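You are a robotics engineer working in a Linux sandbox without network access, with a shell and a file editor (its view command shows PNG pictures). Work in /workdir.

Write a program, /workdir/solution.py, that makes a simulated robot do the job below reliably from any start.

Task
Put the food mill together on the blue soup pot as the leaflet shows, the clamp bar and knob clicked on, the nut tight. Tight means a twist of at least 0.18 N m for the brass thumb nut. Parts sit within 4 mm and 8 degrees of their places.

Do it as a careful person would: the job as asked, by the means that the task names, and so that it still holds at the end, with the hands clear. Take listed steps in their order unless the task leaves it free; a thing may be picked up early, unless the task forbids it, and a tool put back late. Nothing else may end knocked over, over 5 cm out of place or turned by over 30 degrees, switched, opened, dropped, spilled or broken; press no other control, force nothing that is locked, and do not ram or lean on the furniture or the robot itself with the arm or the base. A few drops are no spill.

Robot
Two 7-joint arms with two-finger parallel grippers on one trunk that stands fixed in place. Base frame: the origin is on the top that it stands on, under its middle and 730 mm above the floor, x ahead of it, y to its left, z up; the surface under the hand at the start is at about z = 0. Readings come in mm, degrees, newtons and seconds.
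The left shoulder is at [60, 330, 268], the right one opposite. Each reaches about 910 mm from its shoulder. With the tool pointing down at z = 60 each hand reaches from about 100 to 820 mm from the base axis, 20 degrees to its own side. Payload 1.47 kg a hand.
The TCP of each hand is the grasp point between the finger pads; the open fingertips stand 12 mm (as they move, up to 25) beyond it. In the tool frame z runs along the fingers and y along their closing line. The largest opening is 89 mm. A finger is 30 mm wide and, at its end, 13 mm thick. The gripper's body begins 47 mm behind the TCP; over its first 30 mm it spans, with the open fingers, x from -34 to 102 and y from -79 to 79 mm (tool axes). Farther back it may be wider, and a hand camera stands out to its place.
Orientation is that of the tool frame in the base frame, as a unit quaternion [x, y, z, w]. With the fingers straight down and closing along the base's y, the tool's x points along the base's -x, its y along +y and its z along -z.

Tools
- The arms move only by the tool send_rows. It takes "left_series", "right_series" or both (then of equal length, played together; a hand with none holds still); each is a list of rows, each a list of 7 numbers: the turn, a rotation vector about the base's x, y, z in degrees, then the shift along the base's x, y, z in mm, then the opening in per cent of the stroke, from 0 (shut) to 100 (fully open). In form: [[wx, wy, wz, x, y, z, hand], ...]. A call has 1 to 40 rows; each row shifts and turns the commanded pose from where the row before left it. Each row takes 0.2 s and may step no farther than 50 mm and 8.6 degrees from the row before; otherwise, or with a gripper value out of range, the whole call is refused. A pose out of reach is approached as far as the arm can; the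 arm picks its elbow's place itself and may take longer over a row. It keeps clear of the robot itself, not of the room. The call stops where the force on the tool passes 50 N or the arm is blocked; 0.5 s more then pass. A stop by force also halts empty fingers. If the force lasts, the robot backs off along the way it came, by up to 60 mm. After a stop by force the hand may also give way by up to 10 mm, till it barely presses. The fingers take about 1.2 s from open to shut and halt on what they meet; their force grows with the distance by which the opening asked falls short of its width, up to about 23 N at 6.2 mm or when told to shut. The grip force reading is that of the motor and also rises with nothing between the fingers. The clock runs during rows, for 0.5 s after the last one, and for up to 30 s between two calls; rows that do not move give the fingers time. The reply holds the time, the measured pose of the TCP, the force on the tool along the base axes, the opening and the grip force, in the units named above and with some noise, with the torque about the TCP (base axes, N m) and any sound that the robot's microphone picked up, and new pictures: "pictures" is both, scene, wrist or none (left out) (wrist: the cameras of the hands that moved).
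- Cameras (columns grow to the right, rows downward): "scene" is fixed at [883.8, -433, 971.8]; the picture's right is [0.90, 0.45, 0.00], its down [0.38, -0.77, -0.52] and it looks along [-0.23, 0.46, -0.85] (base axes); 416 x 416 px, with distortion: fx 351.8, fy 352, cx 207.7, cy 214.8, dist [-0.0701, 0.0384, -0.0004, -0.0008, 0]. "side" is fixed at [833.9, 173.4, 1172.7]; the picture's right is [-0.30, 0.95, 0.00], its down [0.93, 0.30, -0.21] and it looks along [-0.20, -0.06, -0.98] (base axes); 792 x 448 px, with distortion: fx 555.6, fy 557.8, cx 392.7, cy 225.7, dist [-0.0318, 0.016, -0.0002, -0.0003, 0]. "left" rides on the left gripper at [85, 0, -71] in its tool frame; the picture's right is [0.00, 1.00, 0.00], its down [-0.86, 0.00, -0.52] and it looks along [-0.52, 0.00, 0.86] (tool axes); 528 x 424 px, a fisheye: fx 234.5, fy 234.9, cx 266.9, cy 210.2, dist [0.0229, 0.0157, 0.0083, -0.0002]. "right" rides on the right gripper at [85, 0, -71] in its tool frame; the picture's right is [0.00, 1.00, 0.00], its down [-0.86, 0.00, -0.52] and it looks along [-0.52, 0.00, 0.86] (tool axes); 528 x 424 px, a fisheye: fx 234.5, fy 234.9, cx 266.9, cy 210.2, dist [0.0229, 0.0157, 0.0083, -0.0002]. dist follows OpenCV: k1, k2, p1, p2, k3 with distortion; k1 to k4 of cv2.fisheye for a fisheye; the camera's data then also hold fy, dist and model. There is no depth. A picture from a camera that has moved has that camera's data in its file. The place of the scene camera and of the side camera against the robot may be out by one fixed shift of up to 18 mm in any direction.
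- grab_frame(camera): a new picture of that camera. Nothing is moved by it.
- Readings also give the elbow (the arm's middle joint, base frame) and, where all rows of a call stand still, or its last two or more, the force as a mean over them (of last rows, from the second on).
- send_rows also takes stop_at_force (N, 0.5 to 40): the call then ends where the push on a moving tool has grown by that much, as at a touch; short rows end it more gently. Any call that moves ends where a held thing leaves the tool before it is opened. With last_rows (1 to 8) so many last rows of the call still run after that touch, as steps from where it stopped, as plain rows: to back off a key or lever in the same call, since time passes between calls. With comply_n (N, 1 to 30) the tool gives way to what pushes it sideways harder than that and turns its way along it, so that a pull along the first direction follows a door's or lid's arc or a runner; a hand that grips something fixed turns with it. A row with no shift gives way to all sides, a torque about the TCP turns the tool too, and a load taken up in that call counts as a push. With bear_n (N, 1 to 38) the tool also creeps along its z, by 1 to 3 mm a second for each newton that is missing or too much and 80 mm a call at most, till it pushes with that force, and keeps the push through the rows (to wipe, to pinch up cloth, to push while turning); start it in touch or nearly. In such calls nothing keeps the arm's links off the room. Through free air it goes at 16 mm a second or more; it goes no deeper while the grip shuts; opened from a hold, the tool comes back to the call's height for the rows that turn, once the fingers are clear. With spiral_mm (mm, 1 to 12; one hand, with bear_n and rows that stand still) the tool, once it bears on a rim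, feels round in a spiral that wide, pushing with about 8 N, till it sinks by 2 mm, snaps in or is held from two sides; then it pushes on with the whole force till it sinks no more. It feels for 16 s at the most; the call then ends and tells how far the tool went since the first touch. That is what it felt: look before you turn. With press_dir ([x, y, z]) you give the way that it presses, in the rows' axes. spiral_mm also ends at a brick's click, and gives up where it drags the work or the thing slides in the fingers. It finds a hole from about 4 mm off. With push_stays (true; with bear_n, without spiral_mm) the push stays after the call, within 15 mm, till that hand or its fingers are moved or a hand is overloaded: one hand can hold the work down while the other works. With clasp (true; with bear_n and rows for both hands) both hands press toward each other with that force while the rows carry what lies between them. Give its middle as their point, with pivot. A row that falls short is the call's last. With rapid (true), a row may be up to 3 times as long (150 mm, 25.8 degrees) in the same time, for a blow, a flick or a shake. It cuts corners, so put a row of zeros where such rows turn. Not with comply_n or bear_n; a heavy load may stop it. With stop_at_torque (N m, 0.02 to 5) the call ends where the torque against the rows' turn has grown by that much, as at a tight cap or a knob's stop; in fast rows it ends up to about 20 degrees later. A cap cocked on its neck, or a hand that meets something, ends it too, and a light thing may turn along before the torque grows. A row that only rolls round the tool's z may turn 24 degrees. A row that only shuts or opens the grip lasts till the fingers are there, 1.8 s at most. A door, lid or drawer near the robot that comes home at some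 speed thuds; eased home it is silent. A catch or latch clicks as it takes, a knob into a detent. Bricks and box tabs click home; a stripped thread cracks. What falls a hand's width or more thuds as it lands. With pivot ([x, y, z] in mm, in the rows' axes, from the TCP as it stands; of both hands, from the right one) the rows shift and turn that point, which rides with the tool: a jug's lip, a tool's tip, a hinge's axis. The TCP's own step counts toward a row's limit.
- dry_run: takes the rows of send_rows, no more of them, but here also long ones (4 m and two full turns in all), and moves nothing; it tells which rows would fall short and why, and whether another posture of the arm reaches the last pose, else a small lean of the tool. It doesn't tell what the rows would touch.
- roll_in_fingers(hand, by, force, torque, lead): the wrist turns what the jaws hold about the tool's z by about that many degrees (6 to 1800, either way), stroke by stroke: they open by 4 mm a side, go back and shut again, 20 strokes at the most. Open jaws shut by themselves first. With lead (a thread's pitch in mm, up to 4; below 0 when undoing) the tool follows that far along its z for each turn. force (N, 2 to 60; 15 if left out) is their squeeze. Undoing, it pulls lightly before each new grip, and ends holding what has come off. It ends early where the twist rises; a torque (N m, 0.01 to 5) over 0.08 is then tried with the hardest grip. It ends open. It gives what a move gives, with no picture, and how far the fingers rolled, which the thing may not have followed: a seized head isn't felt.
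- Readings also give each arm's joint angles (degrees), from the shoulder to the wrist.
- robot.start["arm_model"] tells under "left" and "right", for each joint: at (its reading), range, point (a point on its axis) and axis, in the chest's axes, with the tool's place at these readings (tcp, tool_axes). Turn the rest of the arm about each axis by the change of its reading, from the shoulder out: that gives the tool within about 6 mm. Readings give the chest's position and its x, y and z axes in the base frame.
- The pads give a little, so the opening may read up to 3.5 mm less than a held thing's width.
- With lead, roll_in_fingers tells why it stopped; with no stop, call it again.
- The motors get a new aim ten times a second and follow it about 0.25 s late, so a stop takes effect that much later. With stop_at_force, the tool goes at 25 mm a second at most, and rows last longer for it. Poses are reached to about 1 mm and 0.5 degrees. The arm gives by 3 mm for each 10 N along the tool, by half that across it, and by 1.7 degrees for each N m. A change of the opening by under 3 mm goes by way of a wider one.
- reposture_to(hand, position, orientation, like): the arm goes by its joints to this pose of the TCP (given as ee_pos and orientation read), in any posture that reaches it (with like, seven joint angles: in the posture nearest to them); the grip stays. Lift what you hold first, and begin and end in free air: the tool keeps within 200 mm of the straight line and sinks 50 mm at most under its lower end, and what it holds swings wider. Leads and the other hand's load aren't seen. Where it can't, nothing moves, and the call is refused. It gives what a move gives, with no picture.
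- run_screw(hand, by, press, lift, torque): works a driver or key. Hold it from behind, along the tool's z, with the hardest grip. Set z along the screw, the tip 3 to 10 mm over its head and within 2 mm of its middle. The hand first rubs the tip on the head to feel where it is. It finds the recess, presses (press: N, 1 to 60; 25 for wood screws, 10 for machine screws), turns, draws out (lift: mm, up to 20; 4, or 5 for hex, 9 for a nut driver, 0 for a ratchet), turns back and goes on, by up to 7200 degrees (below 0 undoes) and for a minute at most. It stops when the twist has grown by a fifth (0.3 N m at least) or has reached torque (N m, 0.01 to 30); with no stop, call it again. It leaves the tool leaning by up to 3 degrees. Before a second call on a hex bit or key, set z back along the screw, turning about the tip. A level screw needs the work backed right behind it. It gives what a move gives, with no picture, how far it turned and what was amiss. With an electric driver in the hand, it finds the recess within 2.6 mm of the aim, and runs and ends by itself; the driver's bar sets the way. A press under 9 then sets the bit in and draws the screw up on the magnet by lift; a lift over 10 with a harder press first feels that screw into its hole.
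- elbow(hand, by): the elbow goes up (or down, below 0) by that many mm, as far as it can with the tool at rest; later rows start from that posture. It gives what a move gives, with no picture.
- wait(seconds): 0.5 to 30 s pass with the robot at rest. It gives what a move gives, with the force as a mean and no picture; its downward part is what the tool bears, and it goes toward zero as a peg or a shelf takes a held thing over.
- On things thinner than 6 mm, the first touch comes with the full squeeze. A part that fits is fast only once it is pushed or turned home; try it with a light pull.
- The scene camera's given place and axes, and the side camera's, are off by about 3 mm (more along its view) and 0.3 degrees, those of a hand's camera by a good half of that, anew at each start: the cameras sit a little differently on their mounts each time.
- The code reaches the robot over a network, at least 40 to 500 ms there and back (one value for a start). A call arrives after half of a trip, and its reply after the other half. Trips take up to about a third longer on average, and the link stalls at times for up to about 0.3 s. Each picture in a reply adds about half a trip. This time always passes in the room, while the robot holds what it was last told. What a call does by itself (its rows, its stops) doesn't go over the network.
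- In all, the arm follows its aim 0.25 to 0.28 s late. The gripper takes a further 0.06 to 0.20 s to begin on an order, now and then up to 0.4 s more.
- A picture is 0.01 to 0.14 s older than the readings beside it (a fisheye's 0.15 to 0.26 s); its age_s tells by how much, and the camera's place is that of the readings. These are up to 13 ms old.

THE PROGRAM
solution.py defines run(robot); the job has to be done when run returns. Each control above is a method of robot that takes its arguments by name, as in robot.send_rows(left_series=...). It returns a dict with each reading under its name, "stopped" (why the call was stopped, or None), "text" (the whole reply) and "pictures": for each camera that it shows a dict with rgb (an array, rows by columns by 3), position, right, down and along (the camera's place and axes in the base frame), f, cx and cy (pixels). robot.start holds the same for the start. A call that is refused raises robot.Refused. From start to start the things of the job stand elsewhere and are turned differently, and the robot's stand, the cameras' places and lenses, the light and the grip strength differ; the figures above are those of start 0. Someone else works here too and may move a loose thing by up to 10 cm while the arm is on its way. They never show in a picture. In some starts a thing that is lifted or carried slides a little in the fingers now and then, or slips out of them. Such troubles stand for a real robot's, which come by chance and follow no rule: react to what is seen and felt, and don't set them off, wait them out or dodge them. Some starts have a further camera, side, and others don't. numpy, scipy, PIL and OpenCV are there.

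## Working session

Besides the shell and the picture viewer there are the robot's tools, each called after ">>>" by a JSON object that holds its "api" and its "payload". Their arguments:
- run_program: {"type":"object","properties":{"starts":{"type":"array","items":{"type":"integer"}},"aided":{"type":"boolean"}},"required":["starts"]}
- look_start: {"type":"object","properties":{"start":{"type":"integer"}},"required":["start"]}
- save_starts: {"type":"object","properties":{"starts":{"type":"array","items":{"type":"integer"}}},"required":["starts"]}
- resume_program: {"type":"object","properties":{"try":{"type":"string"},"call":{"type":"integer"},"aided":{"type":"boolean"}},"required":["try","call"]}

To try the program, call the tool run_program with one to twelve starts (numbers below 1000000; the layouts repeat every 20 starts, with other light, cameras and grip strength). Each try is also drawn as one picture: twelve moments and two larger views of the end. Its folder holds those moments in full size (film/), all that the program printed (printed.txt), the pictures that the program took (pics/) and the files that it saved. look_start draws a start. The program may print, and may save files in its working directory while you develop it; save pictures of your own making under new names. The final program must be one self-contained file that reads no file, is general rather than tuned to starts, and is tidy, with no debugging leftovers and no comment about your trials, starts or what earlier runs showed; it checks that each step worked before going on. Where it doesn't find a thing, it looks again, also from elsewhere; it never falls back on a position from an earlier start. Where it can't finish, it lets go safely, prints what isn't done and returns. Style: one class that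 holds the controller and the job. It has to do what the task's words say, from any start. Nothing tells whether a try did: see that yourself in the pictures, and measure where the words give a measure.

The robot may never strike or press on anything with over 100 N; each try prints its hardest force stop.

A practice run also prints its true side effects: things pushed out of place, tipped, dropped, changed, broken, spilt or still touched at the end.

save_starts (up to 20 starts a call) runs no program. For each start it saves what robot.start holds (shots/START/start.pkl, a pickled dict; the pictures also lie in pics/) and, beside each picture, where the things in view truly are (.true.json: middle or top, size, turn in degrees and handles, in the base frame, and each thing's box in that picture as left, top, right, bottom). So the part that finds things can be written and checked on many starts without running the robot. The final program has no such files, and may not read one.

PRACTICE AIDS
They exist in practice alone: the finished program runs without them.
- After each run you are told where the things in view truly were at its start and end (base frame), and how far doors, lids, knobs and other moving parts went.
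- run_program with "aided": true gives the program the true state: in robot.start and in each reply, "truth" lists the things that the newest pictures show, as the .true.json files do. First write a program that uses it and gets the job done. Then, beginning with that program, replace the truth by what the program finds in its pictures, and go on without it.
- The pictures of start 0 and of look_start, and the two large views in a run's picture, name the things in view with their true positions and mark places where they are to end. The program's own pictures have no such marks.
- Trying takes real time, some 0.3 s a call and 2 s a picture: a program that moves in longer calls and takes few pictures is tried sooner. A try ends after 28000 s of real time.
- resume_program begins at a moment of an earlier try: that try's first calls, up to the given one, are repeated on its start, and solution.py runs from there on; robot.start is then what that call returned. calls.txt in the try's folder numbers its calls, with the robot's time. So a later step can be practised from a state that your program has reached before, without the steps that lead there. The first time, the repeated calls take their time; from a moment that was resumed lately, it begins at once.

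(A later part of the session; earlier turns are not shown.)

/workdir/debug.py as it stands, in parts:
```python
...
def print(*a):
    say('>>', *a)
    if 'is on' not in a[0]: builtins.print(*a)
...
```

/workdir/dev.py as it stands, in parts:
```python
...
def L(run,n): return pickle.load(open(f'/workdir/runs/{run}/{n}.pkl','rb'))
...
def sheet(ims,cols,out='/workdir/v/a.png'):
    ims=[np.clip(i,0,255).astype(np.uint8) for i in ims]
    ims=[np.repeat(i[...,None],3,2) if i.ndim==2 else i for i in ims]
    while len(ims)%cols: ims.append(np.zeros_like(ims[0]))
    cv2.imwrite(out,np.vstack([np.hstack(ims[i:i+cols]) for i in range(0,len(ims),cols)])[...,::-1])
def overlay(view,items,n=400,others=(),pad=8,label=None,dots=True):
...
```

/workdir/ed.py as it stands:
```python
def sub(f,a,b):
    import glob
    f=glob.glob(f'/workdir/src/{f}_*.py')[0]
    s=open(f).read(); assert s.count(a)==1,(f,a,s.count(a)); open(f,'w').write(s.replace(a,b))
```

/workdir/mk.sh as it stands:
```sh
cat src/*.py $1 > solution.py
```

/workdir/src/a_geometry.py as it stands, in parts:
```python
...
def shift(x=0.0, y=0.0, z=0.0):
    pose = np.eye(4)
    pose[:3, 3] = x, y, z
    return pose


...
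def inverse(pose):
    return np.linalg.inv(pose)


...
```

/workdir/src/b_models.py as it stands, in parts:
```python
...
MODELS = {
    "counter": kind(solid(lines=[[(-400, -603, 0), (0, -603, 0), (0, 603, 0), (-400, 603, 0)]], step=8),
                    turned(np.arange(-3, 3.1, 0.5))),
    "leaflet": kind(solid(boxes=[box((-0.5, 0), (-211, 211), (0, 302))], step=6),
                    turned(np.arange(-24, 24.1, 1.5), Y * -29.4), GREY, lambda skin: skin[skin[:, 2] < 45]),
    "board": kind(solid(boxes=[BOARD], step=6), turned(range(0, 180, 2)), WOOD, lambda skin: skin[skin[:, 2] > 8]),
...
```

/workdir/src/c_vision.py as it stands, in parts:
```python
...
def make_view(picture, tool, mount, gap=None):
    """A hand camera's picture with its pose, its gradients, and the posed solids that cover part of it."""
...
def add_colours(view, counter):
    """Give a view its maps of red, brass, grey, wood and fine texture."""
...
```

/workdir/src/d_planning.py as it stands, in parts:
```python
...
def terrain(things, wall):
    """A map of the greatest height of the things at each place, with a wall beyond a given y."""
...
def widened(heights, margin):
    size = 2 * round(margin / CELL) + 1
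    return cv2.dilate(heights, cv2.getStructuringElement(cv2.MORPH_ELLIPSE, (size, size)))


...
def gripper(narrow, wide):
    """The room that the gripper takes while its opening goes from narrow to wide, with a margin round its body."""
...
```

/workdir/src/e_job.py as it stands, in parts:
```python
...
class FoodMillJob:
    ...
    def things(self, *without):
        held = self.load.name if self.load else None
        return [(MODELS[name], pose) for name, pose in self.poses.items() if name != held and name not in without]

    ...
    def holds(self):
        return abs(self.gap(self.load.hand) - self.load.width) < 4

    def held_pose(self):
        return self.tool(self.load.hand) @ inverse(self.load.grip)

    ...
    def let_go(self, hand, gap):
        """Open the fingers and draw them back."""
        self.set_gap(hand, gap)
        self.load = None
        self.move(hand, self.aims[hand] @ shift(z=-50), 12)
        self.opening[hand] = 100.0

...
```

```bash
        for name in PARTS:
            self.put_on(name)
            self.built.append(name)
            self.failed_grasps.clear()
            print(f"The {name} is on.")
            if name == "nut":
                self.tighten()
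                print("The nut is tight.")

    def finish(self):
        """Put down what is held and take both hands away."""
        steps = [lambda: self.load and self.set_down(self.load.pose), lambda: self.load and self.release(),
                 lambda: self.crank_holder and self.free_crank()] + [functools.partial(self.park, hand) for hand in HANDS]
        for step in steps if self.counter is not None else ():
            with contextlib.suppress(RuntimeError, self.robot.Refused):
                step()

    def run(self):
        try:
            self.build()
            print("The food mill is put together.")
        except (RuntimeError, self.robot.Refused) as error:
            undone = [f"putting the {name} on" for name in PARTS if name not in self.built] + ["tightening the nut"] * (not self.nut_tight)
            print(f"Stopped: {error}. Not done: {', '.join(undone)}.")
        self.finish()


def run(robot):
    FoodMillJob(robot).run()
EOF
cat > debug.py <<'EOF'


import pickle, time, traceback, builtins
np.set_printoptions(precision=1, suppress=True, linewidth=200)
LOG = SimpleNamespace(calls=0, looks=[], truth={}, job=None, f=open('trace.txt', 'w'), wall=999, j1=999, elbows=0, notes=[], leaf=None)
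def desc(T): return f"{T[:3,3]} y{yaw_of(T):.1f} t{tilt_of(T):.1f}"
def say(*a): builtins.print(f"{LOG.job.reading['time_s']:.0f}s #{LOG.calls}", *a, file=LOG.f, flush=True)
def print(*a):
    say('>>', *a)
    if 'is on' not in a[0]: builtins.print(*a)
def versus(name, pose):
    t = LOG.truth.get(name)
    if not t or pose is None: return ''
    return f"[err {carry(pose, MODELS[name].middle) - t['centre']} y{t['yaw']:.0f} t{t['tilt']}]"
def wrapm(name, after):
    f = getattr(FoodMillJob, name)
    def g(self, *a, **k):
        LOG.job = self
        r = f(self, *a, **k); after(self, r, *a, **k); return r
    setattr(FoodMillJob, name, g)
def _note(s, r, reply):
    LOG.calls += 1
    for t in reply.get('truth') or []:
        key = {'arm': 'crank'}.get(t['name'].split()[-1], t['name'].split()[-1]); old = LOG.truth.get(key); LOG.truth[key] = t
        if old and key not in ('board', 'shaker') and not (s.load and s.load.name == key) and key not in s.built[1:] and np.abs(np.subtract(old['centre'], t['centre'])).max() > 4 and key != getattr(LOG, 'last', 0):
            say('   MOVED', key, old['centre'], t['centre'], t['tilt'])
    if s.load: LOG.last = s.load.name
    if s.counter is not None: LOG.wall = min(LOG.wall, s.counter[1, 3] + 603 - reply['left_elbow'][1])
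    LOG.j1 = min(LOG.j1, reply['left_joint angles'][0])
    for l in reply['text'].split('\n'):
        if not l.startswith(('time_s', 'left_', 'right_', 'chest')) and 'allow a turn' not in l and 'so far' not in l and 'as much as was asked' not in l: say('   !', l[:230])
wrapm('note', _note)
def _shots(s, r, hands):
    for hand, p, tool, gap in r:
        LOG.looks.append(dict(call=LOG.calls, hand=hand, png=cv2.imencode('.png', p['rgb'])[1], pic={k: v for k, v in p.items() if k != 'rgb'}, tool=tool, gap=gap,
                              poses=dict(s.poses), built=list(s.built), load=s.load and dict(vars(s.load)), truth=dict(LOG.truth), ruled=list(s.false_sightings),
                              tools={h: s.tool(h) for h in HANDS}))
wrapm('shots', _shots)
wrapm('search', lambda s, r, name, views, around=None, floor=4: say('search', name, f'{r[1]:.2f}', floor > 50 and floor or '', r[0] is not None and desc(r[0]), versus(name, r[0])) if around is not None or s.built else None)
wrapm('approach', lambda s, p, name: say('APPROACH', name, p and f"{p.hand} final={p.final} cost {p.cost:.1f} w{p.width} gap {p.gap} grip {p.grip[:3,3]} pitch {angle_between(p.grip[:3,2],-Z):.0f} goalyaw {yaw_of(p.goal):.0f} j {np.round(s.reading[p.hand+'_joint angles']).astype(int)}"))
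wrapm('pick_up', lambda s, r, p: say('pick_up', r, 'gap', s.gap(p.hand)))
_mg = FoodMillJob.measure_grip
def mg(s, view):
    g = s.load.grip; r = _mg(s, view); d = inverse(s.load.grip) @ g
    say('  grip', r, 'moved(tool)', (inverse(s.load.grip) - inverse(g))[:3, 3], rotation_of(d), LOG.scores, 'gap', s.gap(s.load.hand), versus(s.load.name, s.held_pose())); return r
FoodMillJob.measure_grip = mg
_fe, _ft = fit_edges, fit_together
def fit_together(things, *a, **k):
    r = _ft(things, *a, **k); LOG.score = r[1]; LOG.scores = getattr(LOG, 'scores', [])[-3:] + [round(r[1], 2)]; return r
_tr = FoodMillJob.track
def tr(s, views):
    p = s.poses['pot']; r = _tr(s, views)
    say('  track', r, LOG.scores[-1:], (s.poses['pot'] - p)[:3, 3], versus('pot', s.poses['pot'])); return r
FoodMillJob.track = tr
wrapm('measure', lambda s, r, name, views: say('  measure', name, r, LOG.scores[-3:] if name in ('paddle', 'crank') else LOG.scores[-1:], desc(s.poses[name]), versus(name, s.poses[name])))
_mv = FoodMillJob.move
def mv(s, hand, pose, step=20, **k):
    r = _mv(s, hand, pose, step, **k)
    if 'stop_at_force' in k and (not r or apart(s.tool(hand), pose) > 2.5):
        say('    guarded', r, 'left', (s.tool(hand) - pose)[:3, 3], 'F', s.reading[hand + '_wrist_force'], s.load and 'part ' + desc(s.held_pose()))
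    return r
FoodMillJob.move = mv
wrapm('lower', lambda s, r, stations: say('lower', r, desc(s.held_pose()), 'aim', desc(stations[-1])))
wrapm('sits_right', lambda s, r, name, views: say('SITS', name, r, LOG.scores[-2:], desc(s.poses[name]), 'off', (inverse(s.seat(name, 0)) @ s.poses[name])[:3, 3], versus(name, s.poses[name])))
wrapm('survey', lambda s, r, *a: say('survey', a))
wrapm('set_down', lambda s, r, *a: say('set down'))
wrapm('hold_crank', lambda s, p: say('HOLD', p.holder, f'{p.cost:.1f}', 'gap', s.gap(p.holder), np.round(s.joints(p.holder))))
wrapm('turn_nut', lambda s, r, hand, grasp, by: say('turn_nut', by, r, 'holder F', s.reading[s.crank_holder + '_wrist_force']))
_run = run
def run(robot):
    try:
        _run(robot)
    except Exception:
        builtins.print(traceback.format_exc()[-500:]); say(traceback.format_exc())
    j = LOG.job
    say('END', j.built, f'cpu {time.process_time():.0f} elbow-wall {LOG.wall:.0f} j1 {LOG.j1}')
    pickle.dump(dict(looks=LOG.looks, mounts=j.mounts, chromas=j.chromas, counter=j.counter, fixtures=[p for _, p in j.fixtures], poses=j.poses), open('log.pkl', 'wb'))
EOF
cat > lg.sh <<'EOF'
#!/bin/sh
sed -e 's/; the commanded pose.*//; s/array//g; s/  */ /g; s/\[ /[/g' runs/$1/trace.txt | cut -c1-${2:-190}
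EOF
cat t15.py
```

```text
from dev import *
for s in map(int,sys.argv[1:]):
    J=FoodMillJob(Fake(s)); J.counter,J.fixtures,J.poses=pickle.load(open(f'worlds/{s}.pkl','rb')); J.built=['pot']; out=[]; T0=time.time()
    for n in PARTS:
        p=J.poses[n]
        if tilt_of(p)<8 or (s,n)==(4,'nut'):
            z=carry(p,MODELS[n].skin)[:,2].min(); fl=J.heights(*J.poses)[cells(p[None,:3,3])][0]
            J.poses[n]=level((*p[:2,3],fl if fl<10 else 8.5),yaw_of(p))
        for k in range(3):
            t0=time.time(); pl=J.plan(n)
            if not pl: out.append(f'{n} NONE'); break
            pitch=angle_between(pl.grip[:3,2],-Z)
            out.append(f"{n}{'' if pl.final else '(RELAY)'} {pl.hand[0]} {pl.cost:.0f} p{pitch:.0f} w{pl.width}"+(f' y{yaw_of(pl.goal):.0f}' if n=='hopper' else '')+(f' {time.time()-t0:.1f}s' if time.time()-t0>1.5 else '')+(' narrow' if pl.gap-pl.width<10 else ''))
            J.poses[n]=pl.goal if n!='spring' or not pl.final else J.seat(n,0)
            if pl.final: break
        if not pl: J.poses[n]=J.seat(n,J.yaws(n)[0])
        J.built.append(n)
        if n=='nut':
            t=plan_tightening(J.poses['crank'],J.shoulders,J.heights(),widened(terrain(J.fixtures,math.inf),30)); out.append(f"T {t.cost:.1f} {getattr(t,'turner','-')[0]}")
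    print(s,' | '.join(out),round(time.time()-T0),flush=True)
```

```bash
cd /workdir && python3 - <<'EOF'
from ed import sub
sub('e',"heights = np.maximum(heights, widened(terrain(self.things(*self.built), math.inf), 110) + 14)","heights = np.maximum(heights, terrain(self.things(*self.built), math.inf).max() + 14)")
sub('e',"goal @ shift(z=0) @ load.grip","goal @ load.grip")
sub('e','''        if self.holds():
            self.poses[load.name] = self.held_pose()
            self.let_go(load.hand, load.width + 12)
        else:
            print(f"The {load.name} slipped out of the fingers.")
            del self.poses[load.name]
            self.load, self.opening[load.hand] = None, 100.0
            self.let_go(load.hand, load.width + 12)
''','''        if self.holds():
            self.poses[load.name] = self.held_pose()
        else:
            print(f"The {load.name} slipped out of the fingers.")
            del self.poses[load.name]
        self.let_go(load.hand, load.width + 12)
''')
sub('d',"gripper(30, 30).skin","gripper(36, 36).skin")
EOF
export OMP_NUM_THREADS=1; (python3 t15.py 0 1 2 3 4 5 6 7 8 9 > v/p1.txt 2>&1 &  python3 t15.py 10 11 12 13 14 15 16 17 18 19 > v/p2.txt 2>&1; wait); cat v/p1.txt v/p2.txt | sed 's/ w[0-9.]*//g'
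```

```text
0 hopper l 19 p18 y0 7.6s | disc l 6 p0 | paddle l 6 p0 | spring r 7 p0 | bar l 7 p0 | crank l 10 p0 | nut l 9 p0 | T 6.0 l | knob r 5 p0 11
1 hopper r 19 p18 y-165 6.9s | disc l 6 p0 | paddle l 4 p0 | spring r 9 p10 1.7s | bar l 6 p0 | crank l 14 p0 | nut r 14 p32 | T 6.0 r | knob r 23 p66 narrow 11
2 hopper r 18 p18 y-150 6.9s | disc r 6 p0 | paddle l 4 p0 | spring r 7 p0 | bar l 7 p0 | crank r 13 p0 | nut r 13 p20 | T 6.0 l | knob r 8 p10 2.7s 12
3 hopper r 19 p18 y180 6.8s | disc l 6 p0 | paddle l 7 p10 | spring l 11 p10 5.2s | bar l 7 p0 | crank l 10 p0 | nut r 9 p0 | T 6.0 r | knob r 5 p0 13
4 hopper r 18 p18 y-150 6.5s | disc l 6 p0 | paddle l 5 p0 | spring r 7 p0 | bar l 7 p0 | crank l 10 p0 | nut r 9 p0 | T 6.0 l | knob r 5 p0 9
5 hopper r 19 p18 y150 6.2s | disc l 6 p0 | paddle l 5 p0 | spring r 7 p0 | bar l 7 p0 | crank r 18 p20 2.9s | nut r 8 p0 | T 6.0 r | knob l 5 p0 11
6 hopper l 23 p18 y-60 6.7s | disc r 8 p0 | paddle l 9 p10 | spring r 9 p10 3.2s | bar l 9 p10 | crank r 13 p0 | nut r 12 p10 1.9s | T 8.3 r | knob r 18 p45 14
7 hopper r 19 p18 y150 6.8s | disc l 6 p0 | paddle l 5 p0 | spring r 8 p0 2.7s | bar l 7 p0 | crank l 15 p10 | nut r 9 p0 | T 6.0 r | knob l 5 p0 11
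8 hopper r 19 p18 y30 6.8s | disc l 6 p0 | paddle l 5 p0 | spring r 7 p0 | bar l 7 p0 | crank l 12 p0 narrow | nut r 9 p0 | T 6.0 l | knob l 5 p0 9
9 hopper l 19 p18 y-15 7.2s | disc l 6 p0 | paddle l 8 p20 | spring r 7 p0 | bar l 7 p0 | crank l 10 p0 | nut r 12 p10 | T 6.0 l | knob r 5 p0 10
10 hopper r 19 p18 y180 7.3s | disc r 6 p0 | paddle l 6 p10 | spring r 8 p0 3.0s | bar l 9 p10 | crank l 15 p10 | nut r 9 p0 | T 6.3 r | knob r 6 p0 14
11 hopper r 19 p18 y-15 7.2s | disc r 6 p0 | paddle l 4 p0 | spring r 7 p0 | bar l 7 p0 | crank l 14 p0 | nut r 11 p0 | T 6.0 l | knob r 8 p20 2.6s 13
12 hopper r 19 p18 y150 6.6s | disc l 6 p0 | paddle l 5 p0 | spring r 7 p0 | bar l 7 p0 | crank l 15 p10 | nut r 8 p0 | T 6.0 r | knob r 5 p0 9
13 hopper r 19 p18 y15 6.5s | disc l 6 p0 | paddle l 7 p10 | spring r 16 p20 2.4s | bar l 6 p0 | crank l 12 p10 | nut r 10 p0 | T 6.0 l | knob r 8 p20 3.0s 13
14 hopper r 19 p18 y0 5.8s | disc l 6 p0 | paddle l 5 p0 | spring r 8 p0 2.7s | bar l 7 p0 | crank l 10 p0 | nut r 11 p0 | T 6.0 l | knob r 5 p0 10
15 hopper r 18 p18 y-165 6.6s | disc r 6 p0 | paddle l 5 p0 | spring r 7 p0 | bar l 7 p0 | crank r 10 p0 | nut r 11 p10 | T 6.0 r | knob r 5 p0 9
16 hopper r 19 p18 y0 6.6s | disc l 6 p0 | paddle l 6 p10 | spring r 7 p0 1.6s | bar l 7 p0 | crank r 15 p0 | nut r 9 p0 | T 6.0 l | knob r 5 p0 10
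17 hopper r 19 p18 y-165 4.9s | disc r 6 p0 | paddle l 6 p0 | spring r 7 p0 | bar l 8 p0 | crank l 13 p0 | nut r 11 p0 | T 6.0 r | knob l 6 p0 9
18 hopper r 22 p18 y180 6.0s | disc r 7 p0 | paddle l 7 p10 | spring NONE | bar l 9 p10 | crank l 15 p10 | nut r 10 p0 | T 7.6 r | knob l 9 p20 3.1s 49
19 hopper r 19 p18 y165 6.0s | disc l 6 p0 | paddle l 4 p0 | spring l 7 p0 | bar l 7 p0 | crank l 10 p0 | nut l 20 p20 2.8s | T 6.0 r | knob r 5 p0 11
```

```bash
cd /workdir && sh mk.sh debug.py
```

```text
(no output)
```

>>> {"api": "run_program", "payload": {"starts": [0,3,4,8], "aided": true}}

```text
start 0: the program ran to its end; ended at 1019 s after 492 calls; force stops 0; side effects: none; picture: runs/017_start0/film.png
truly, at the start (base frame, mm): enamel soup pot middle [458.0, 177.0, 45.0], turned -172.0 degrees; mill hopper middle [485.0, -150.0, 44.0], turned -90.0 degrees; sieve disc middle [481.0, 386.0, 22.0], turned 71.0 degrees; mill paddle middle [370.0, 564.0, 62.0], turned 105.0 degrees; coil spring middle [626.0, -343.0, 15.0], turned 176.0 degrees; crank arm middle [641.0, 536.0, 28.0], turned -97.0 degrees; clamp bar middle [633.0, 271.0, 20.0], turned 109.0 degrees; brass thumb nut middle [690.0, 133.0, 8.0], turned -134.0 degrees; crank knob middle [601.0, -241.0, 28.0], turned 142.0 degrees; beech board middle [530.0, -140.0, 5.0], turned 90.0 degrees; leaflet middle [221.0, 256.0, 133.0], turned 91.0 degrees; beech board middle [522.0, 462.0, 15.0], turned 86.0 degrees
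truly, at the end (base frame, mm): enamel soup pot middle [458.0, 177.0, 45.0], turned -172.0 degrees; mill hopper middle [501.0, 174.0, 105.0], turned -3.0 degrees; sieve disc middle [461.0, 176.0, 87.0], turned 71.0 degrees; mill paddle middle [460.0, 177.0, 133.0], turned -96.0 degrees; coil spring middle [461.0, 177.0, 124.0], turned 162.0 degrees; crank arm middle [459.0, 147.0, 180.0], turned -93.0 degrees; clamp bar middle [460.0, 176.0, 147.0], turned 177.0 degrees; brass thumb nut middle [460.0, 177.0, 187.0], turned 162.0 degrees; crank knob middle [457.0, 115.0, 189.0], turned 148.0 degrees; beech board middle [522.0, 462.0, 15.0], turned 86.0 degrees; beech board middle [530.0, -140.0, 5.0], turned 90.0 degrees
The disc slipped out of the fingers.
The nut is tight.
The food mill is put together.

start 3: the program ran to its end; ended at 1061 s after 499 calls; force stops 0; side effects: none; picture: runs/017_start3/film.png
truly, at the start (base frame, mm): enamel soup pot middle [482.0, -32.0, 45.0], turned -12.0 degrees; mill hopper middle [367.0, -386.0, 44.0], turned -156.0 degrees; sieve disc middle [432.0, 251.0, 22.0], turned -163.0 degrees; mill paddle middle [351.0, 466.0, 59.0], turned -133.0 degrees; coil spring middle [596.0, 23.0, 15.0], turned -171.0 degrees; crank arm middle [590.0, 176.0, 24.0], turned -82.0 degrees; clamp bar middle [644.0, 325.0, 20.0], turned -73.0 degrees; brass thumb nut middle [491.0, -202.0, 17.0], turned -33.0 degrees; crank knob middle [636.0, -377.0, 19.0], turned 21.0 degrees; leaflet middle [222.0, 70.0, 133.0], turned 91.0 degrees; beech board middle [480.0, 290.0, 15.0], turned 90.0 degrees; beech board middle [448.0, -323.0, 5.0], turned 90.0 degrees
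truly, at the end (base frame, mm): enamel soup pot middle [482.0, -32.0, 45.0], turned -12.0 degrees; mill hopper middle [439.0, -41.0, 105.0], turned -169.0 degrees; sieve disc middle [478.0, -34.0, 87.0], turned -170.0 degrees; mill paddle middle [479.0, -34.0, 133.0], turned 94.0 degrees; coil spring middle [478.0, -34.0, 124.0], turned -179.0 degrees; crank arm middle [473.0, -4.0, 180.0], turned 101.0 degrees; clamp bar middle [478.0, -33.0, 147.0], turned -169.0 degrees; brass thumb nut middle [479.0, -34.0, 187.0], turned -54.0 degrees; crank knob middle [467.0, 27.0, 189.0], turned 25.0 degrees; beech board middle [448.0, -323.0, 5.0], turned 90.0 degrees; beech board middle [480.0, 290.0, 15.0], turned 90.0 degrees
The nut is tight.
The food mill is put together.

start 4: the program ran to its end; ended at 944 s after 509 calls; force stops 0; side effects: none; picture: runs/017_start4/film.png
truly, at the start (base frame, mm): enamel soup pot middle [515.0, -76.0, 45.0], turned -61.0 degrees; mill hopper middle [485.0, -373.0, 44.0], turned -95.0 degrees; sieve disc middle [433.0, 126.0, 22.0], turned 2.0 degrees; mill paddle middle [584.0, 222.0, 65.0], turned 2.0 degrees; coil spring middle [669.0, -162.0, 15.0], turned 29.0 degrees; crank arm middle [649.0, 79.0, 21.0], turned -96.0 degrees; clamp bar middle [694.0, 244.0, 20.0], turned -80.0 degrees; brass thumb nut middle [694.0, -108.0, 8.0], turned -127.0 degrees; crank knob middle [718.0, -289.0, 19.0], turned 114.0 degrees; beech board middle [531.0, -367.0, 5.0], turned 85.0 degrees; leaflet middle [205.0, 33.0, 133.0], turned 104.0 degrees; beech board middle [535.0, 257.0, 15.0], turned 89.0 degrees
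truly, at the end (base frame, mm): enamel soup pot middle [514.0, -76.0, 45.0], turned -61.0 degrees; mill hopper middle [476.0, -98.0, 105.0], turned -150.0 degrees; sieve disc middle [510.0, -78.0, 87.0], turned 2.0 degrees; mill paddle middle [511.0, -78.0, 133.0], turned 116.0 degrees; coil spring middle [511.0, -77.0, 124.0], turned 16.0 degrees; crank arm middle [496.0, -52.0, 180.0], turned 120.0 degrees; clamp bar middle [511.0, -78.0, 147.0], turned -150.0 degrees; brass thumb nut middle [511.0, -78.0, 187.0], turned -162.0 degrees; crank knob middle [480.0, -25.0, 189.0], turned 110.0 degrees; beech board middle [531.0, -367.0, 5.0], turned 85.0 degrees; beech board middle [535.0, 257.0, 15.0], turned 89.0 degrees
The nut is tight.
The food mill is put together.

start 8: the program ran to its end; ended at 916 s after 426 calls; force stops 0; side effects: none; picture: runs/017_start8/film.png
truly, at the start (base frame, mm): enamel soup pot middle [456.0, 93.0, 45.0], turned -172.0 degrees; mill hopper middle [473.0, -284.0, 44.0], turned -89.0 degrees; sieve disc middle [439.0, 267.0, 22.0], turned 8.0 degrees; mill paddle middle [536.0, 484.0, 65.0], turned 82.0 degrees; coil spring middle [695.0, -179.0, 15.0], turned -27.0 degrees; crank arm middle [688.0, 383.0, 15.0], turned 89.0 degrees; clamp bar middle [700.0, 167.0, 16.0], turned 101.0 degrees; brass thumb nut middle [599.0, -360.0, 17.0], turned -142.0 degrees; crank knob middle [629.0, 55.0, 19.0], turned -110.0 degrees; leaflet middle [245.0, 148.0, 133.0], turned 89.0 degrees; beech board middle [520.0, 340.0, 15.0], turned 90.0 degrees; beech board middle [517.0, -273.0, 5.0], turned 91.0 degrees
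truly, at the end (base frame, mm): enamel soup pot middle [456.0, 93.0, 45.0], turned -172.0 degrees; mill hopper middle [499.0, 94.0, 105.0], turned 0.0 degrees; sieve disc middle [460.0, 94.0, 87.0], turned 14.0 degrees; mill paddle middle [459.0, 95.0, 133.0], turned -98.0 degrees; coil spring middle [458.0, 94.0, 124.0], turned -37.0 degrees; crank arm middle [458.0, 64.0, 180.0], turned -91.0 degrees; clamp bar middle [459.0, 94.0, 147.0], turned -180.0 degrees; brass thumb nut middle [459.0, 95.0, 187.0], turned -156.0 degrees; crank knob middle [458.0, 33.0, 189.0], turned -95.0 degrees; beech board middle [517.0, -273.0, 5.0], turned 91.0 degrees; beech board middle [520.0, 340.0, 15.0], turned 90.0 degrees
The nut is tight.
The food mill is put together.
```

```bash
cd /workdir; ./lg.sh 017_start3 170 | sed -n '/SITS nut/,$p' | grep -v "strokes"; for s in 0 3 4 8; do tail -1 runs/017_start$s/trace.txt | cut -c1-12,95-; done
```

```text
586s #315 SITS nut True [0.67, 0.67] [484.2 -33.5 184.9] y-180.0 t0.6 off [0.9 0.6 -0.7] [err [-0.9 -0.5 -0.3] y-37 t0]
586s #315 >> The nut is on.
588s #316 ! right hand out of reach, approached as far as the arm can: row 1
591s #318 ! right hand out of reach, approached as far as the arm can: row 1
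612s #328 HOLD left 6.0 gap 7.9 [6. 4. 9. 142. 104. 62. 34.]
619s #332 ! right hand out of reach, approached as far as the arm can: row 1
622s #334 ! right hand out of reach, approached as far as the arm can: row 1
624s #336 ! right hand out of reach, approached as far as the arm can: row 1
627s #338 ! right hand out of reach, approached as far as the arm can: row 1
630s #340 ! right hand out of reach, approached as far as the arm can: row 1
633s #342 ! right hand out of reach, approached as far as the arm can: row 1
634s #343 track True [0.51] [0.7 0.3 0.3] [err [-0.4 -0.6 -0.1] y-12 t0]
634s #343 measure nut True [0.68] [484.9 -33. 185.9] y-179.9 t0.8 [err [-0.3 -0.1 0.7] y-37 t0]
636s #344 ! right hand out of reach, approached as far as the arm can: row 1
639s #346 ! right hand out of reach, approached as far as the arm can: row 1
696s #350 ! fingers rolled: 720.0
699s #352 turn_nut 720 None holder F [0.6, 0.7, 0.5]
700s #353 ! right hand out of reach, approached as far as the arm can: row 1
704s #355 ! right hand out of reach, approached as far as the arm can: row 1
707s #357 ! right hand out of reach, approached as far as the arm can: row 1
710s #359 ! right hand out of reach, approached as far as the arm can: row 1
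712s #361 ! right hand out of reach, approached as far as the arm can: row 1
715s #363 ! right hand out of reach, approached as far as the arm can: row 1
718s #365 ! right hand out of reach, approached as far as the arm can: row 1
721s #367 ! right hand out of reach, approached as far as the arm can: row 1
722s #368 track True [0.52] [-0. -0.1 0.1] [err [-0.5 -0.7 0. ] y-12 t0]
722s #368 measure nut True [0.67] [485.1 -32.7 183.5] y-179.9 t0.6 [err [-0. 0.3 0.3] y-35 t0]
723s #369 ! right hand out of reach, approached as far as the arm can: row 1
726s #371 ! right hand out of reach, approached as far as the arm can: row 1
783s #375 ! fingers rolled: 720.0
786s #377 turn_nut 720 None holder F [-0.3, 0.0, 0.1]
788s #378 ! right hand out of reach, approached as far as the arm can: row 1
791s #380 ! right hand out of reach, approached as far as the arm can: row 1
800s #386 ! right hand out of reach, approached as far as the arm can: row 1
803s #388 ! right hand out of reach, approached as far as the arm can: row 1
804s #389 track True [0.52] [0.4 0.4 0.1] [err [-0.2 -0.3 0.1] y-12 t0]
804s #389 measure nut True [0.66] [485. -32.4 181.6] y-179.9 t0.4 [err [-0.1 0.6 0.4] y-34 t0]
806s #390 ! right hand out of reach, approached as far as the arm can: row 1
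809s #392 ! right hand out of reach, approached as far as the arm can: row 1
866s #396 ! fingers rolled: 720.0
868s #398 turn_nut 720 None holder F [0.1, 1.0, 5.6]
870s #399 ! right hand out of reach, approached as far as the arm can: row 1
881s #406 ! right hand out of reach, approached as far as the arm can: row 1
884s #408 ! right hand out of reach, approached as far as the arm can: row 1
885s #409 track True [0.51] [-0.2 -0.3 0.1] [err [-0.4 -0.6 0.1] y-12 t0]
885s #409 measure nut True [0.68] [483.4 -32.4 180. ] y-179.8 t1.1 [err [0.3 0.6 -0.2] y-35 t1]
887s #410 ! right hand out of reach, approached as far as the arm can: row 1
890s #412 ! right hand out of reach, approached as far as the arm can: row 1
908s #416 ! fingers rolled: 11.0
908s #416 ! stopped: the twist at the wrist rose to the torque asked for
912s #418 turn_nut 720 11.0 holder F [0.7, 0.8, 4.9]
913s #419 ! right hand out of reach, approached as far as the arm can: row 1
925s #426 ! right hand out of reach, approached as far as the arm can: row 1
926s #427 track True [0.5] [-3.4 -0.4 -0.1] [err [-3.8 -0.9 0.1] y-12 t0]
926s #427 measure nut True [0.67] [479.4 -32.6 179.7] y177.6 t1.0 [err [0.2 0.5 -0.5] y-54 t1]
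928s #428 ! right hand out of reach, approached as far as the arm can: row 1
931s #430 ! right hand out of reach, approached as far as the arm can: row 1
950s #434 ! fingers rolled: 21.0
950s #434 ! stopped: the twist at the wrist rose to the torque asked for
953s #436 turn_nut 720 21.0 holder F [1.9, 0.4, 4.5]
965s #443 ! right hand out of reach, approached as far as the arm can: row 1
966s #444 track True [0.51] [-2.4 -0.2 0.1] [err [-6.1 -1.1 0.1] y-12 t0]
966s #444 measure nut True [0.67] [477.1 -32.7 179.8] y176.2 t0.9 [err [-0.1 0.3 -0.4] y-60 t1]
966s #444 measure crank True [0.42, 0.42, 0.41] [476.4 -33. 163.9] y96.8 t0.0 [err [-1.2 0.1 -1.3] y95 t1]
972s #447 >> The nut is tight.
984s #454 ! right hand out of reach, approached as far as the arm can: row 1
994s #460 search knob 0.72 [635.7 -377.6 -1.4] y-0.0 t0.0 [err [-0.3 -0.6 -1.5] y21 t0]
994s #460 APPROACH knob right final=True cost 4.0 w25.6 gap 41.6 grip [0. -0. 29.5] pitch 0 goalyaw 75 j [-6 30 1 101 -1 49 -45]
1007s #467 grip True moved(tool) [0.4 -0.4 -0.6] [0.3 0.5 0. ] [0.66, 0.65, 0.58, 0.64] gap 26.4 [err [-0.9 -0.5 -1.4] y21 t0]
1007s #467 pick_up True gap 26.4
1016s #471 ! right hand out of reach, approached as far as the arm can: row 1
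1019s #473 ! right hand out of reach, approached as far as the arm can: row 1
1021s #475 ! right hand out of reach, approached as far as the arm can: row 1
1022s #476 grip True moved(tool) [0.2 -0.1 -0.1] [0.1 -0.1 -0. ] [0.67, 0.67, 0.52, 0.66] gap 26.4 [err [-0.2 -0.9 -0.5] y26 t1]
1022s #476 track True [0.51] [-0.4 -0. -0.2] [err [-6.5 -1.2 -0.1] y-12 t0]
1022s #476 measure crank True [0.47, 0.29, 0.44] [476.8 -35.2 164.3] y100.9 t0.0 [err [-1.9 -1.4 -0.8] y100 t0]
1029s #480 guarded False left [-0.2 0.2 27.2] F [0.5, -0.6, 0.2] part [465.1 26. 192.8] y75.1 t0.5
1032s #482 guarded False left [-0.1 0.2 27.4] F [0.7, 0.4, -0.8] part [465.3 25. 193. ] y74.8 t0.3
1033s #483 grip True moved(tool) [1. 0.1 -0.1] [-0.1 2.3 0. ] [0.7, 0.7, 0.69, 0.45] gap 26.4 [err [-0.5 -0.7 -0.8] y25 t2]
1036s #485 guarded False left [0.4 -0.1 28.6] F [-0.9, 0.2, 1.3] part [464. 25.5 194.2] y75.1 t0.5
1041s #487 ! heard: snap
1041s #487 guarded False left [-0. 0.6 3.5] F [-1.0, 1.2, 0.3] part [466.1 26.9 169.1] y75.0 t0.1
1041s #487 lower True [466.1 26.9 169.1] y75.0 t0.1 aim [465.1 25.7 169.6] y75.0 t0.0
1046s #490 ! right hand out of reach, approached as far as the arm can: row 1
1049s #492 ! right hand out of reach, approached as far as the arm can: row 1
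1052s #494 ! right hand out of reach, approached as far as the arm can: row 1
1054s #496 track True [0.51] [0.2 -0.1 -0.3] [err [-6.3 -1.3 -0.4] y-12 t0]
1054s #496 SITS knob True [0.76, 0.76] [466.5 26.4 169.3] y75.0 t0.3 off [1.1 0.8 -0. ] [err [-0.6 -0.6 -0.7] y25 t0]
1054s #496 >> The knob is on.
1054s #496 >> The food mill is put together.
1060s #499 END ['pot', 'hopper', 'disc', 'paddle', 'spring', 'bar', 'crank', 'nut', 'knob'] cpu 53 elbow-wall 202 j1 -25.2
1019s #492 Eu 63 elbow-wall 351 j1 -44.0
1060s #499 Eu 53 elbow-wall 202 j1 -25.2
944s #509 EN 48 elbow-wall 154 j1 2.8
916s #426 EN 59 elbow-wall 286 j1 -14.4
```

```bash
cd /workdir && ./lg.sh 017_start0 170 | sed -n '1,/paddle is on/p' | cut -c1-170; for s in 0 3 4 8; do echo "== $s"; grep -E "MOVED|lower False|pick_up False|APPROACH.*None|SITS.*False|grip False|track False" runs/017_start$s/trace.txt | cut -c1-150; grep -c guarded runs/017_start$s/trace.txt; done
```

```text
2s #2 ! right hand out of reach, approached as far as the arm can: row 1
8s #5 ! right hand out of reach, approached as far as the arm can: row 1
9s #6 ! right hand out of reach, approached as far as the arm can: row 1
14s #9 ! left hand out of reach, approached as far as the arm can: row 1
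15s #10 ! right hand out of reach, approached as far as the arm can: row 1
18s #12 survey (0,)
43s #13 ! left hand out of reach, approached as far as the arm can: row 1
47s #15 ! left hand out of reach, approached as far as the arm can: row 1
50s #17 ! left hand out of reach, approached as far as the arm can: row 1
51s #18 ! right hand out of reach, approached as far as the arm can: row 1
58s #23 search hopper 0.50 [484.9 -110. 9.2] y-90.0 t0.0 [err [-0.1 -0.7 0.6] y-90 t0]
58s #23 APPROACH hopper right final=True cost 17.9 w6 gap 22 grip [-69.7 -40.3 60.5] pitch 18 goalyaw 0 j [60 14 -15 118 -17 54 26]
73s #30 grip True moved(tool) [-1.2 -2.8 5.9] [0.7 -0.3 1. ] [0.31, 0.41, 0.26, 0.26] gap 4.2 [err [-1.9 -2.8 -0.2] y-91 t6]
73s #30 pick_up True gap 4.2
84s #36 grip True moved(tool) [1.5 -1.5 -0. ] [1.6 1. -0.3] [0.43, 0.39, 0.36, 0.24] gap 4.2 [err [2.3 0.1 -2.7] y0 t3]
84s #36 track True [0.81] [1.1 -0. -0.2] [err [0.2 -0. -0.8] y-172 t0]
91s #40 guarded False left [-0.6 -0. 7.1] F [1.6, -0.7, -2.9] part [457.8 176.6 73.2] y-0.0 t0.3
95s #42 lower True [458.2 177.2 67.6] y-0.1 t0.4 aim [458.2 177. 70.1] y-0.0 t0.0
104s #48 SITS hopper True [0.58, 0.58] [456.6 177.8 70.6] y-0.4 t0.2 off [-1.5 0.8 0.5] [err [0.3 -0.4 1.1] y0 t0]
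104s #48 >> The hopper is on.
111s #52 ! right hand out of reach, approached as far as the arm can: row 1
112s #53 ! left hand out of reach, approached as far as the arm can: row 1
115s #55 ! left hand out of reach, approached as far as the arm can: row 1
117s #57 ! left hand out of reach, approached as far as the arm can: row 1
120s #59 ! left hand out of reach, approached as far as the arm can: row 1
122s #61 ! left hand out of reach, approached as far as the arm can: row 1
125s #63 ! left hand out of reach, approached as far as the arm can: row 1
126s #64 search disc 0.80 [481.2 386.1 7.7] y-0.0 t0.0 [err [0.2 0.1 -1.5] y71 t0]
126s #64 APPROACH disc left final=True cost 5.5 w11.6 gap 27.6 grip [-0. 0. 29.] pitch 0 goalyaw 105 j [20 3 -27 137 2 40 -103]
138s #71 grip True moved(tool) [0.4 -0.8 -0.6] [0.5 0.5 -0.7] [0.64, 0.41, 0.58, 0.64] gap 11.7 [err [-0.6 0.6 -0.5] y71 t0]
138s #71 pick_up True gap 11.7
139s #72 ! left hand out of reach, approached as far as the arm can: row 1
141s #73 ! stopped in row 7 (left hand): the held thing left the tool
141s #73 >> The disc slipped out of the fingers.
145s #76 ! left hand out of reach, approached as far as the arm can: row 1
148s #78 ! left hand out of reach, approached as far as the arm can: row 1
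151s #80 ! left hand out of reach, approached as far as the arm can: row 1
154s #82 ! left hand out of reach, approached as far as the arm can: row 1
155s #83 ! right hand out of reach, approached as far as the arm can: row 1
161s #86 ! right hand out of reach, approached as far as the arm can: row 1
166s #89 ! left hand out of reach, approached as far as the arm can: row 1
167s #90 ! right hand out of reach, approached as far as the arm can: row 1
170s #92 survey (0,)
170s #92 track True [0.58] [-0.7 -0.7 -0.1] [err [-0.5 -0.8 -0.9] y-172 t0]
170s #92 search disc 0.83 [483.7 384.7 6.8] y90.0 t0.0 [err [-0.3 -0.3 -2.3] y73 t0]
170s #92 search paddle 0.62 [381.9 563.2 5.1] y105.9 t12.0 [err [0.1 -0. -0.8] y105 t12]
170s #92 search bar 0.74 [633.3 270.5 3.1] y108.2 t0.0 [err [0.3 -0.5 -1.8] y109 t3]
170s #92 search knob 0.79 [601.7 -241.3 7.9] y-0.0 t0.0 [err [0.7 -0.3 -1.1] y142 t0]
170s #92 search nut 0.64 [691.6 132.5 -2.8] y0.3 t0.0 [err [1.6 -0.5 -3. ] y-134 t0]
170s #92 search crank 0.62 [645.7 564.4 7.2] y-97.4 t6.1 [err [0.7 0.1 -2.9] y-97 t6]
170s #92 search spring 0.58 [626.4 -343.7 -2.4] y-0.1 t0.0 [err [0.4 -0.7 -2.4] y176 t0]
183s #94 ! right hand out of reach, approached as far as the arm can: row 1
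186s #96 ! right hand out of reach, approached as far as the arm can: row 1
187s #97 ! left hand out of reach, approached as far as the arm can: row 1
189s #99 ! left hand out of reach, approached as far as the arm can: row 1
192s #101 ! left hand out of reach, approached as far as the arm can: row 1
195s #103 ! left hand out of reach, approached as far as the arm can: row 1
198s #105 ! left hand out of reach, approached as far as the arm can: row 1
199s #106 search disc 0.80 [483.9 385.1 7.7] y-0.0 t0.0 [err [-0.1 0.1 -1.4] y73 t0]
199s #106 APPROACH disc left final=True cost 5.5 w11.6 gap 27.6 grip [-0. 0. 29.] pitch 0 goalyaw 105 j [17 4 -24 136 2 40 -96]
210s #113 grip True moved(tool) [0.4 -0.3 -0.7] [0.1 0.3 -0.3] [0.73, 0.72, 0.72, 0.72] gap 11.6 [err [-0.3 -0. -0.2] y73 t0]
210s #113 pick_up True gap 11.6
212s #114 ! left hand out of reach, approached as far as the arm can: row 1
216s #116 ! left hand out of reach, approached as far as the arm can: row 1
222s #120 grip True moved(tool) [-0.7 -0.3 7.1] [0.1 -0.1 -0.3] [0.58, 0.66, 0.47, 0.53] gap 11.6 [err [0.5 0.9 -1.3] y75 t0]
222s #120 track True [0.52] [0. 0.9 -0. ] [err [-0.5 0.2 -1. ] y-172 t0]
222s #120 measure hopper True [0.54] [456. 177.9 70.5] y-0.4 t0.3 [err [-0.2 -0.2 0.8] y0 t0]
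230s #124 guarded False left [-0.2 0.8 4. ] F [-0.1, -0.4, 1.0] part [455.9 178.6 73. ] y104.8 t0.4
230s #124 lower True [455.9 178.6 73. ] y104.8 t0.4 aim [456. 177.9 73. ] y105.0 t0.3
239s #130 track True [0.44] [-0.3 0. -0.2] [err [-0.8 0.2 -1.2] y-172 t0]
239s #130 SITS disc True [0.57, 0.57] [456.2 178.7 74.3] y104.8 t2.5 off [0.4 0.7 1.6] [err [-0.2 1.1 0.2] y75 t0]
239s #130 >> The disc is on.
255s #140 search paddle 0.71 [382.6 563.1 6.4] y105.7 t12.4 [err [0.3 -0. 0.4] y105 t12]
255s #140 APPROACH paddle left final=True cost 4.9 w12.4 gap 28.4 grip [0. 0. 77.5] pitch 0 goalyaw -90 j [-44 -15 2 152 15 36 113]
267s #147 grip True moved(tool) [0.3 -0.3 -0.1] [-0.3 0.2 0.8] [0.74, 0.74, 0.74, 0.74] gap 12.5 [err [0.5 -0.3 0.1] y105 t12]
267s #147 pick_up True gap 12.5
283s #155 grip True moved(tool) [0.1 -0.1 -0.1] [-0. 0.1 0.4] [0.58, 0.57, 0.42, 0.27] gap 12.5 [err [0.2 -0.3 -0.2] y-90 t3]
283s #155 track True [0.47] [0.3 -0.2 0.1] [err [-0.5 0. -1. ] y-172 t0]
283s #155 measure disc True [0.43] [455.4 178.5 73.3] y104.9 t0.3 [err [-0.7 0.5 -0.8] y75 t0]
288s #157 guarded True left [-2.5 0.2 -0.5] F [0.2, 0.2, -1.2] part [452.9 178.6 93.1] y-90.3 t0.4
292s #159 guarded False left [-0.1 -1.2 3.4] F [0.2, 0.7, -1.2] part [454.8 177.5 76. ] y-90.3 t0.1
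292s #159 lower True [454.8 177.5 76. ] y-90.3 t0.1 aim [455.4 178.5 76.5] y-90.3 t0.3
301s #165 track True [0.42] [-0.2 0.1 -0.1] [err [-0.8 0.1 -1.1] y-172 t0]
301s #165 SITS paddle True [0.56, 0.56] [455.2 176.9 76.2] y-89.5 t0.3 off [0.1 -1.6 -0.3] [err [0.1 0.2 0.5] y-89 t0]
301s #165 >> The paddle is on.
== 0
385s #214 lower False [456.3 175.6 164.9] y-149.7 t0.2 aim [455.1 176.9 119.3] y-150.0 t0.2
19
== 3
10
== 4
266s #174 lower False [513.3 -77.9 159.2] y-164.8 t0.7 aim [514.8 -78.1 119.2] y-165.0 t0.4
721s #389    MOVED leaflet [211.0, 32.0, 133.0] [220.0, 30.0, 133.0] 0
26
== 8
11
```

```bash
cd /workdir && sed -i 's/| cut -c1/| grep -v "approached as far as the arm can: row 1$" | cut -c1/' lg.sh; for s in 0 4 3 8; do echo == $s; ./lg.sh 017_start$s 150 | sed -n '/paddle is on/,/spring is on/p' | grep -v "track\|APPROACH\|>>\|pick_up" | sed 's/guarded False left//; s/F \[[^]]*\]//; s/moved(tool)//' ; done
```

```text
== 0
316s #174 search spring 0.44 [625.7 -342.7 -0.9] y-0.0 t0.0 [err [-0.3 0.3 -0.9] y176 t0]
328s #181 grip True  [0.2 -0.2 0.5] [0. -0.2 0.1] [0.46, 0.4, 0.45, 0.56] gap 20.3 [err [-0. 0.7 -1.5] y176 t0]
341s #188 grip True  [-2.3 -0. -1.2] [0.2 -8.2 0.7] [0.41, 0.41, 0.43, 0.54] gap 20.1 [err [-0.2 1.5 -0.8] y156 t2]
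341s #188 measure paddle True [0.67, 0.66, 0.67] [455. 177. 76.3] y-89.4 t0.2 [err [0.2 -0.1 0.6] y-89 t0]
353s #194  [-0.5 0.9 29.2]  part [454.7 177.7 144.5] y-150.1 t0.1
357s #196  [-1. -0.2 26.7]  part [454.3 176.3 142. ] y-150.0 t0.4
358s #197 grip True  [-0. -0. -0.4] [0. -0.2 -0. ] [0.45, 0.43, 0.37, 0.45] gap 19.3 [err [-0.2 1.1 0.2] y159 t6]
362s #199  [0.5 0.2 50.2]  part [456.3 176.9 165.5] y-150.0 t0.4
366s #201  [1. 0.1 26.1]  part [456.4 175.8 141.4] y-150.0 t0.2
369s #203  [-0.8 0.1 50.2]  part [454.3 176.2 165.5] y-149.9 t0.3
371s #205  [-0.4 -0.7 50.5]  part [455.6 177.3 165.8] y-150.1 t0.4
372s #206 grip True  [-0.3 -0.1 0.7] [-0.1 -0.3 0. ] [0.53, 0.46, 0.46, 0.55] gap 19.3 [err [-0.4 1.1 -1. ] y160 t6]
377s #208  [1.3 -1.7 24.2]  part [456.3 173.8 139.5] y-149.7 t0.5
380s #210  [0.2 1.4 49.8]  part [455.6 176.8 165.1] y-150.2 t0.4
382s #212  [-0.2 -0.5 49.9]  part [453.4 177.3 165.2] y-150.3 t0.5
385s #214  [1.1 0.6 49.6]  part [456.3 175.6 164.9] y-149.7 t0.2
385s #214 lower False [456.3 175.6 164.9] y-149.7 t0.2 aim [455.1 176.9 119.3] y-150.0 t0.2
392s #219 grip True  [0.1 -0. -0.3] [-0.1 -0.1 0. ] [0.5, 0.5, 0.44, 0.56] gap 19.3 [err [-0.1 1.1 -0.6] y160 t5]
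392s #219 measure paddle True [0.68, 0.66, 0.68] [455.6 174.8 76.3] y-91.0 t0.2 [err [-0.3 0.7 0.6] y-91 t0]
405s #225 lower True [457.3 174.9 115.2] y-150.1 t0.4 aim [455.7 174.7 119.2] y-150.0 t0.2
414s #231 SITS spring True [0.61, 0.51] [456.5 175. 107.3] y-150.0 t2.1 off [1. 0.5 0.3] [err [-0.2 0.5 -1.7] y166 t0]
== 4
213s #135 search spring 0.46 [668.9 -164. -2.5] y0.0 t0.0 [err [-0.1 -2. -2.5] y29 t0]
226s #143 grip True  [0.5 -0.2 0.3] [0.1 0.2 0. ] [0.47, 0.34, 0.49, 0.45] gap 20.4 [err [0.4 -2.1 -3.3] y29 t0]
234s #148 grip True  [-0.1 0.1 0.9] [0. 0.1 0. ] [0.5, 0.48, 0.5, 0.52] gap 19.7 [err [0.3 -3.2 -4. ] y15 t2]
234s #148 measure paddle True [0.58, 0.58, 0.53] [514.7 -78.4 76.2] y122.9 t0.4 [err [-0.1 -0. 0.6] y122 t0]
242s #154  [-0.2 0.9 46.6]  part [514.5 -77.3 161.8] y-164.9 t0.6
244s #156  [1.2 -0.4 46.5]  part [516.1 -79.1 161.7] y-164.9 t0.6
245s #157 grip True  [-0.3 0.1 0.5] [-0. -0.3 -0. ] [0.44, 0.48, 0.46, 0.44] gap 19.7 [err [0.4 -4.4 -4.8] y15 t2]
247s #159  [0.6 1.3 46.3]  part [515.3 -77.4 161.5] y-164.8 t0.6
249s #161  [-0.4 0.7 46.1]  part [513.9 -78.1 161.3] y-165.3 t0.3
252s #163  [-0.4 -0.5 46. ]  part [514.4 -79.5 161.2] y-165.3 t0.3
254s #165  [0.7 0.2 46.1]  part [516.2 -78.5 161.3] y-164.9 t0.6
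255s #166 grip True  [0.1 0. 1.8] [0. -0.4 -0. ] [0.45, 0.49, 0.47, 0.51] gap 19.7 [err [0.7 -4. -5.6] y15 t2]
258s #168  [-0.2 0.3 44. ]  part [514.8 -78.5 159.3] y-164.8 t0.6
261s #170  [0.3 0.6 44.4]  part [513.7 -76.2 159.6] y-165.3 t0.6
263s #172  [-0.5 0.4 44.3]  part [515.7 -76.5 159.6] y-164.8 t0.4
266s #174  [0.2 0.9 43.9]  part [513.3 -77.9 159.2] y-164.8 t0.7
266s #174 lower False [513.3 -77.9 159.2] y-164.8 t0.7 aim [514.8 -78.1 119.2] y-165.0 t0.4
273s #179 grip True  [-0.1 -0.1 0.6] [0.1 -0.6 0. ] [0.51, 0.31, 0.56, 0.4] gap 19.7 [err [0.2 -3.3 -8.3] y16 t3]
273s #179 measure paddle True [0.58, 0.58, 0.58] [514.2 -76.5 76.3] y122.5 t0.4 [err [0.3 -1.1 0.6] y122 t0]
278s #183  [0.9 0.4 3. ]  part [515.3 -75.4 171.3] y-164.9 t0.4
285s #187  [0.9 0.2 41.8]  part [514.7 -76.3 156.8] y-164.9 t0.4
288s #189  [0.2 -0.1 41.8]  part [513.8 -76.1 156.8] y-164.9 t0.4
289s #190 grip True  [-0.6 -0.1 -0.2] [0. -1.5 -0. ] [0.43, 0.36, 0.35, 0.48] gap 19.7 [err [0.8 -3.2 -8. ] y17 t0]
292s #192  [-0.2 0.6 42.5]  part [514.6 -74.3 157.4] y-165.4 t0.6
295s #194  [-0.3 0.7 42.1]  part [513.5 -76.8 157. ] y-165.1 t0.7
298s #196  [0.3 0.1 42.1]  part [515.6 -77. 157. ] y-164.6 t0.2
300s #198  [0.5 0.4 42.5]  part [516. -74.9 157.4] y-165.1 t0.3
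301s #199 grip True  [-0.4 0. -0.1] [0. -1.1 -0. ] [0.54, 0.38, 0.46, 0.47] gap 19.7 [err [-0.1 -3.1 -8.6] y17 t2]
304s #201  [-0.6 -0.1 42.4]  part [512.7 -75.4 157.4] y-165.0 t0.6
310s #203 lower True [514.5 -76.8 115.6] y-165.0 t0.4 aim [514.3 -76.2 119. ] y-165.0 t0.4
318s #209 SITS spring True [0.53, 0.3] [514.3 -74.1 106.8] y-165.0 t2.3 off [-0.1 1.6 -0.3] [err [-0.3 -1.5 -2.2] y23 t0]
== 3
329s #166 search spring 0.50 [595.1 22.9 -1.6] y-0.0 t0.0 [err [-0.9 -0.1 -1.6] y-171 t0]
347s #175 grip True  [0.1 0.1 0.4] [-0.1 -0. -0.2] [0.39, 0.34, 0.39, 0.39] gap 19.6 [err [0.6 -0. -2. ] y-175 t0]
356s #180 grip True  [0.6 0.1 1.8] [-0.1 0. -0.2] [0.5, 0.36, 0.51, 0.49] gap 19.6 [err [0.2 -0.7 -3.4] y-172 t1]
356s #180 measure paddle True [0.59, 0.59, 0.59] [485.4 -34.6 76. ] y105.5 t0.5 [err [-0.2 -0.3 0.3] y105 t0]
370s #186 lower True [486.3 -34.4 115.3] y60.1 t0.6 aim [485.7 -34.4 119. ] y60.0 t0.5
380s #192 SITS spring True [0.57, 0.28] [485.2 -34.5 108. ] y60.0 t1.4 off [-0.4 -0.1 1.3] [err [-0.5 -0.4 -1. ] y-168 t0]
== 8
247s #129 search spring 0.54 [695. -179.2 -1. ] y0.1 t0.0 [err [-0. -0.2 -1. ] y-27 t0]
260s #136 grip True  [-0.5 -0.1 -0.2] [0.1 0. 0. ] [0.47, 0.44, 0.4, 0.51] gap 20.6 [err [0.2 -0.4 -1.3] y-27 t0]
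271s #142 grip True  [-0.3 -0.5 -0. ] [0.2 0.1 0. ] [0.53, 0.43, 0.5, 0.58] gap 20.6 [err [0.4 -0.2 -0.9] y-30 t0]
271s #142 measure paddle True [0.65, 0.64, 0.64] [459.7 94.7 76. ] y-90.0 t0.2 [err [0.8 -0.4 0.3] y-90 t0]
284s #148 lower True [460.3 95.1 115.3] y-164.8 t0.3 aim [459.7 94.6 119. ] y-165.0 t0.2
293s #154 SITS spring True [0.55, 0.48] [458.4 94. 106.3] y-165.0 t3.2 off [-1.1 -0.9 -0.3] [err [0.2 0.3 -2.7] y-28 t0]
```

```bash
cd /workdir && cat >> dev.py <<'EOF'
def logviews(run,pred):
    D=L(run,'log'); out=[]
    for l in D['looks']:
        if pred(l):
            p=dict(l['pic'],rgb=cv2.imdecode(l['png'],1)); v=add_colours(make_view(p,l['tool'],D['mounts'][l['hand']],l['gap']),D['chromas'][l['hand']]); v.l=l; out.append(v)
    return D,out
EOF
cat > t17.py <<'EOF'
from dev import *
ims=[]
for run in ('017_start4','017_start0'):
    D,V=logviews(run,lambda l:l['built'][-1:]==['paddle'])
    for v in V[:5]:
        l=v.l; p=l['tool']@inverse(l['load']['grip']) if l['load'] else l['poses']['spring']
        ims.append(overlay(v,[(MODELS['spring'],p)],n=280,dots=False,label=str(l['call'])))
sheet(ims,5)
EOF
python3 t17.py
```

```text
(no output)
```

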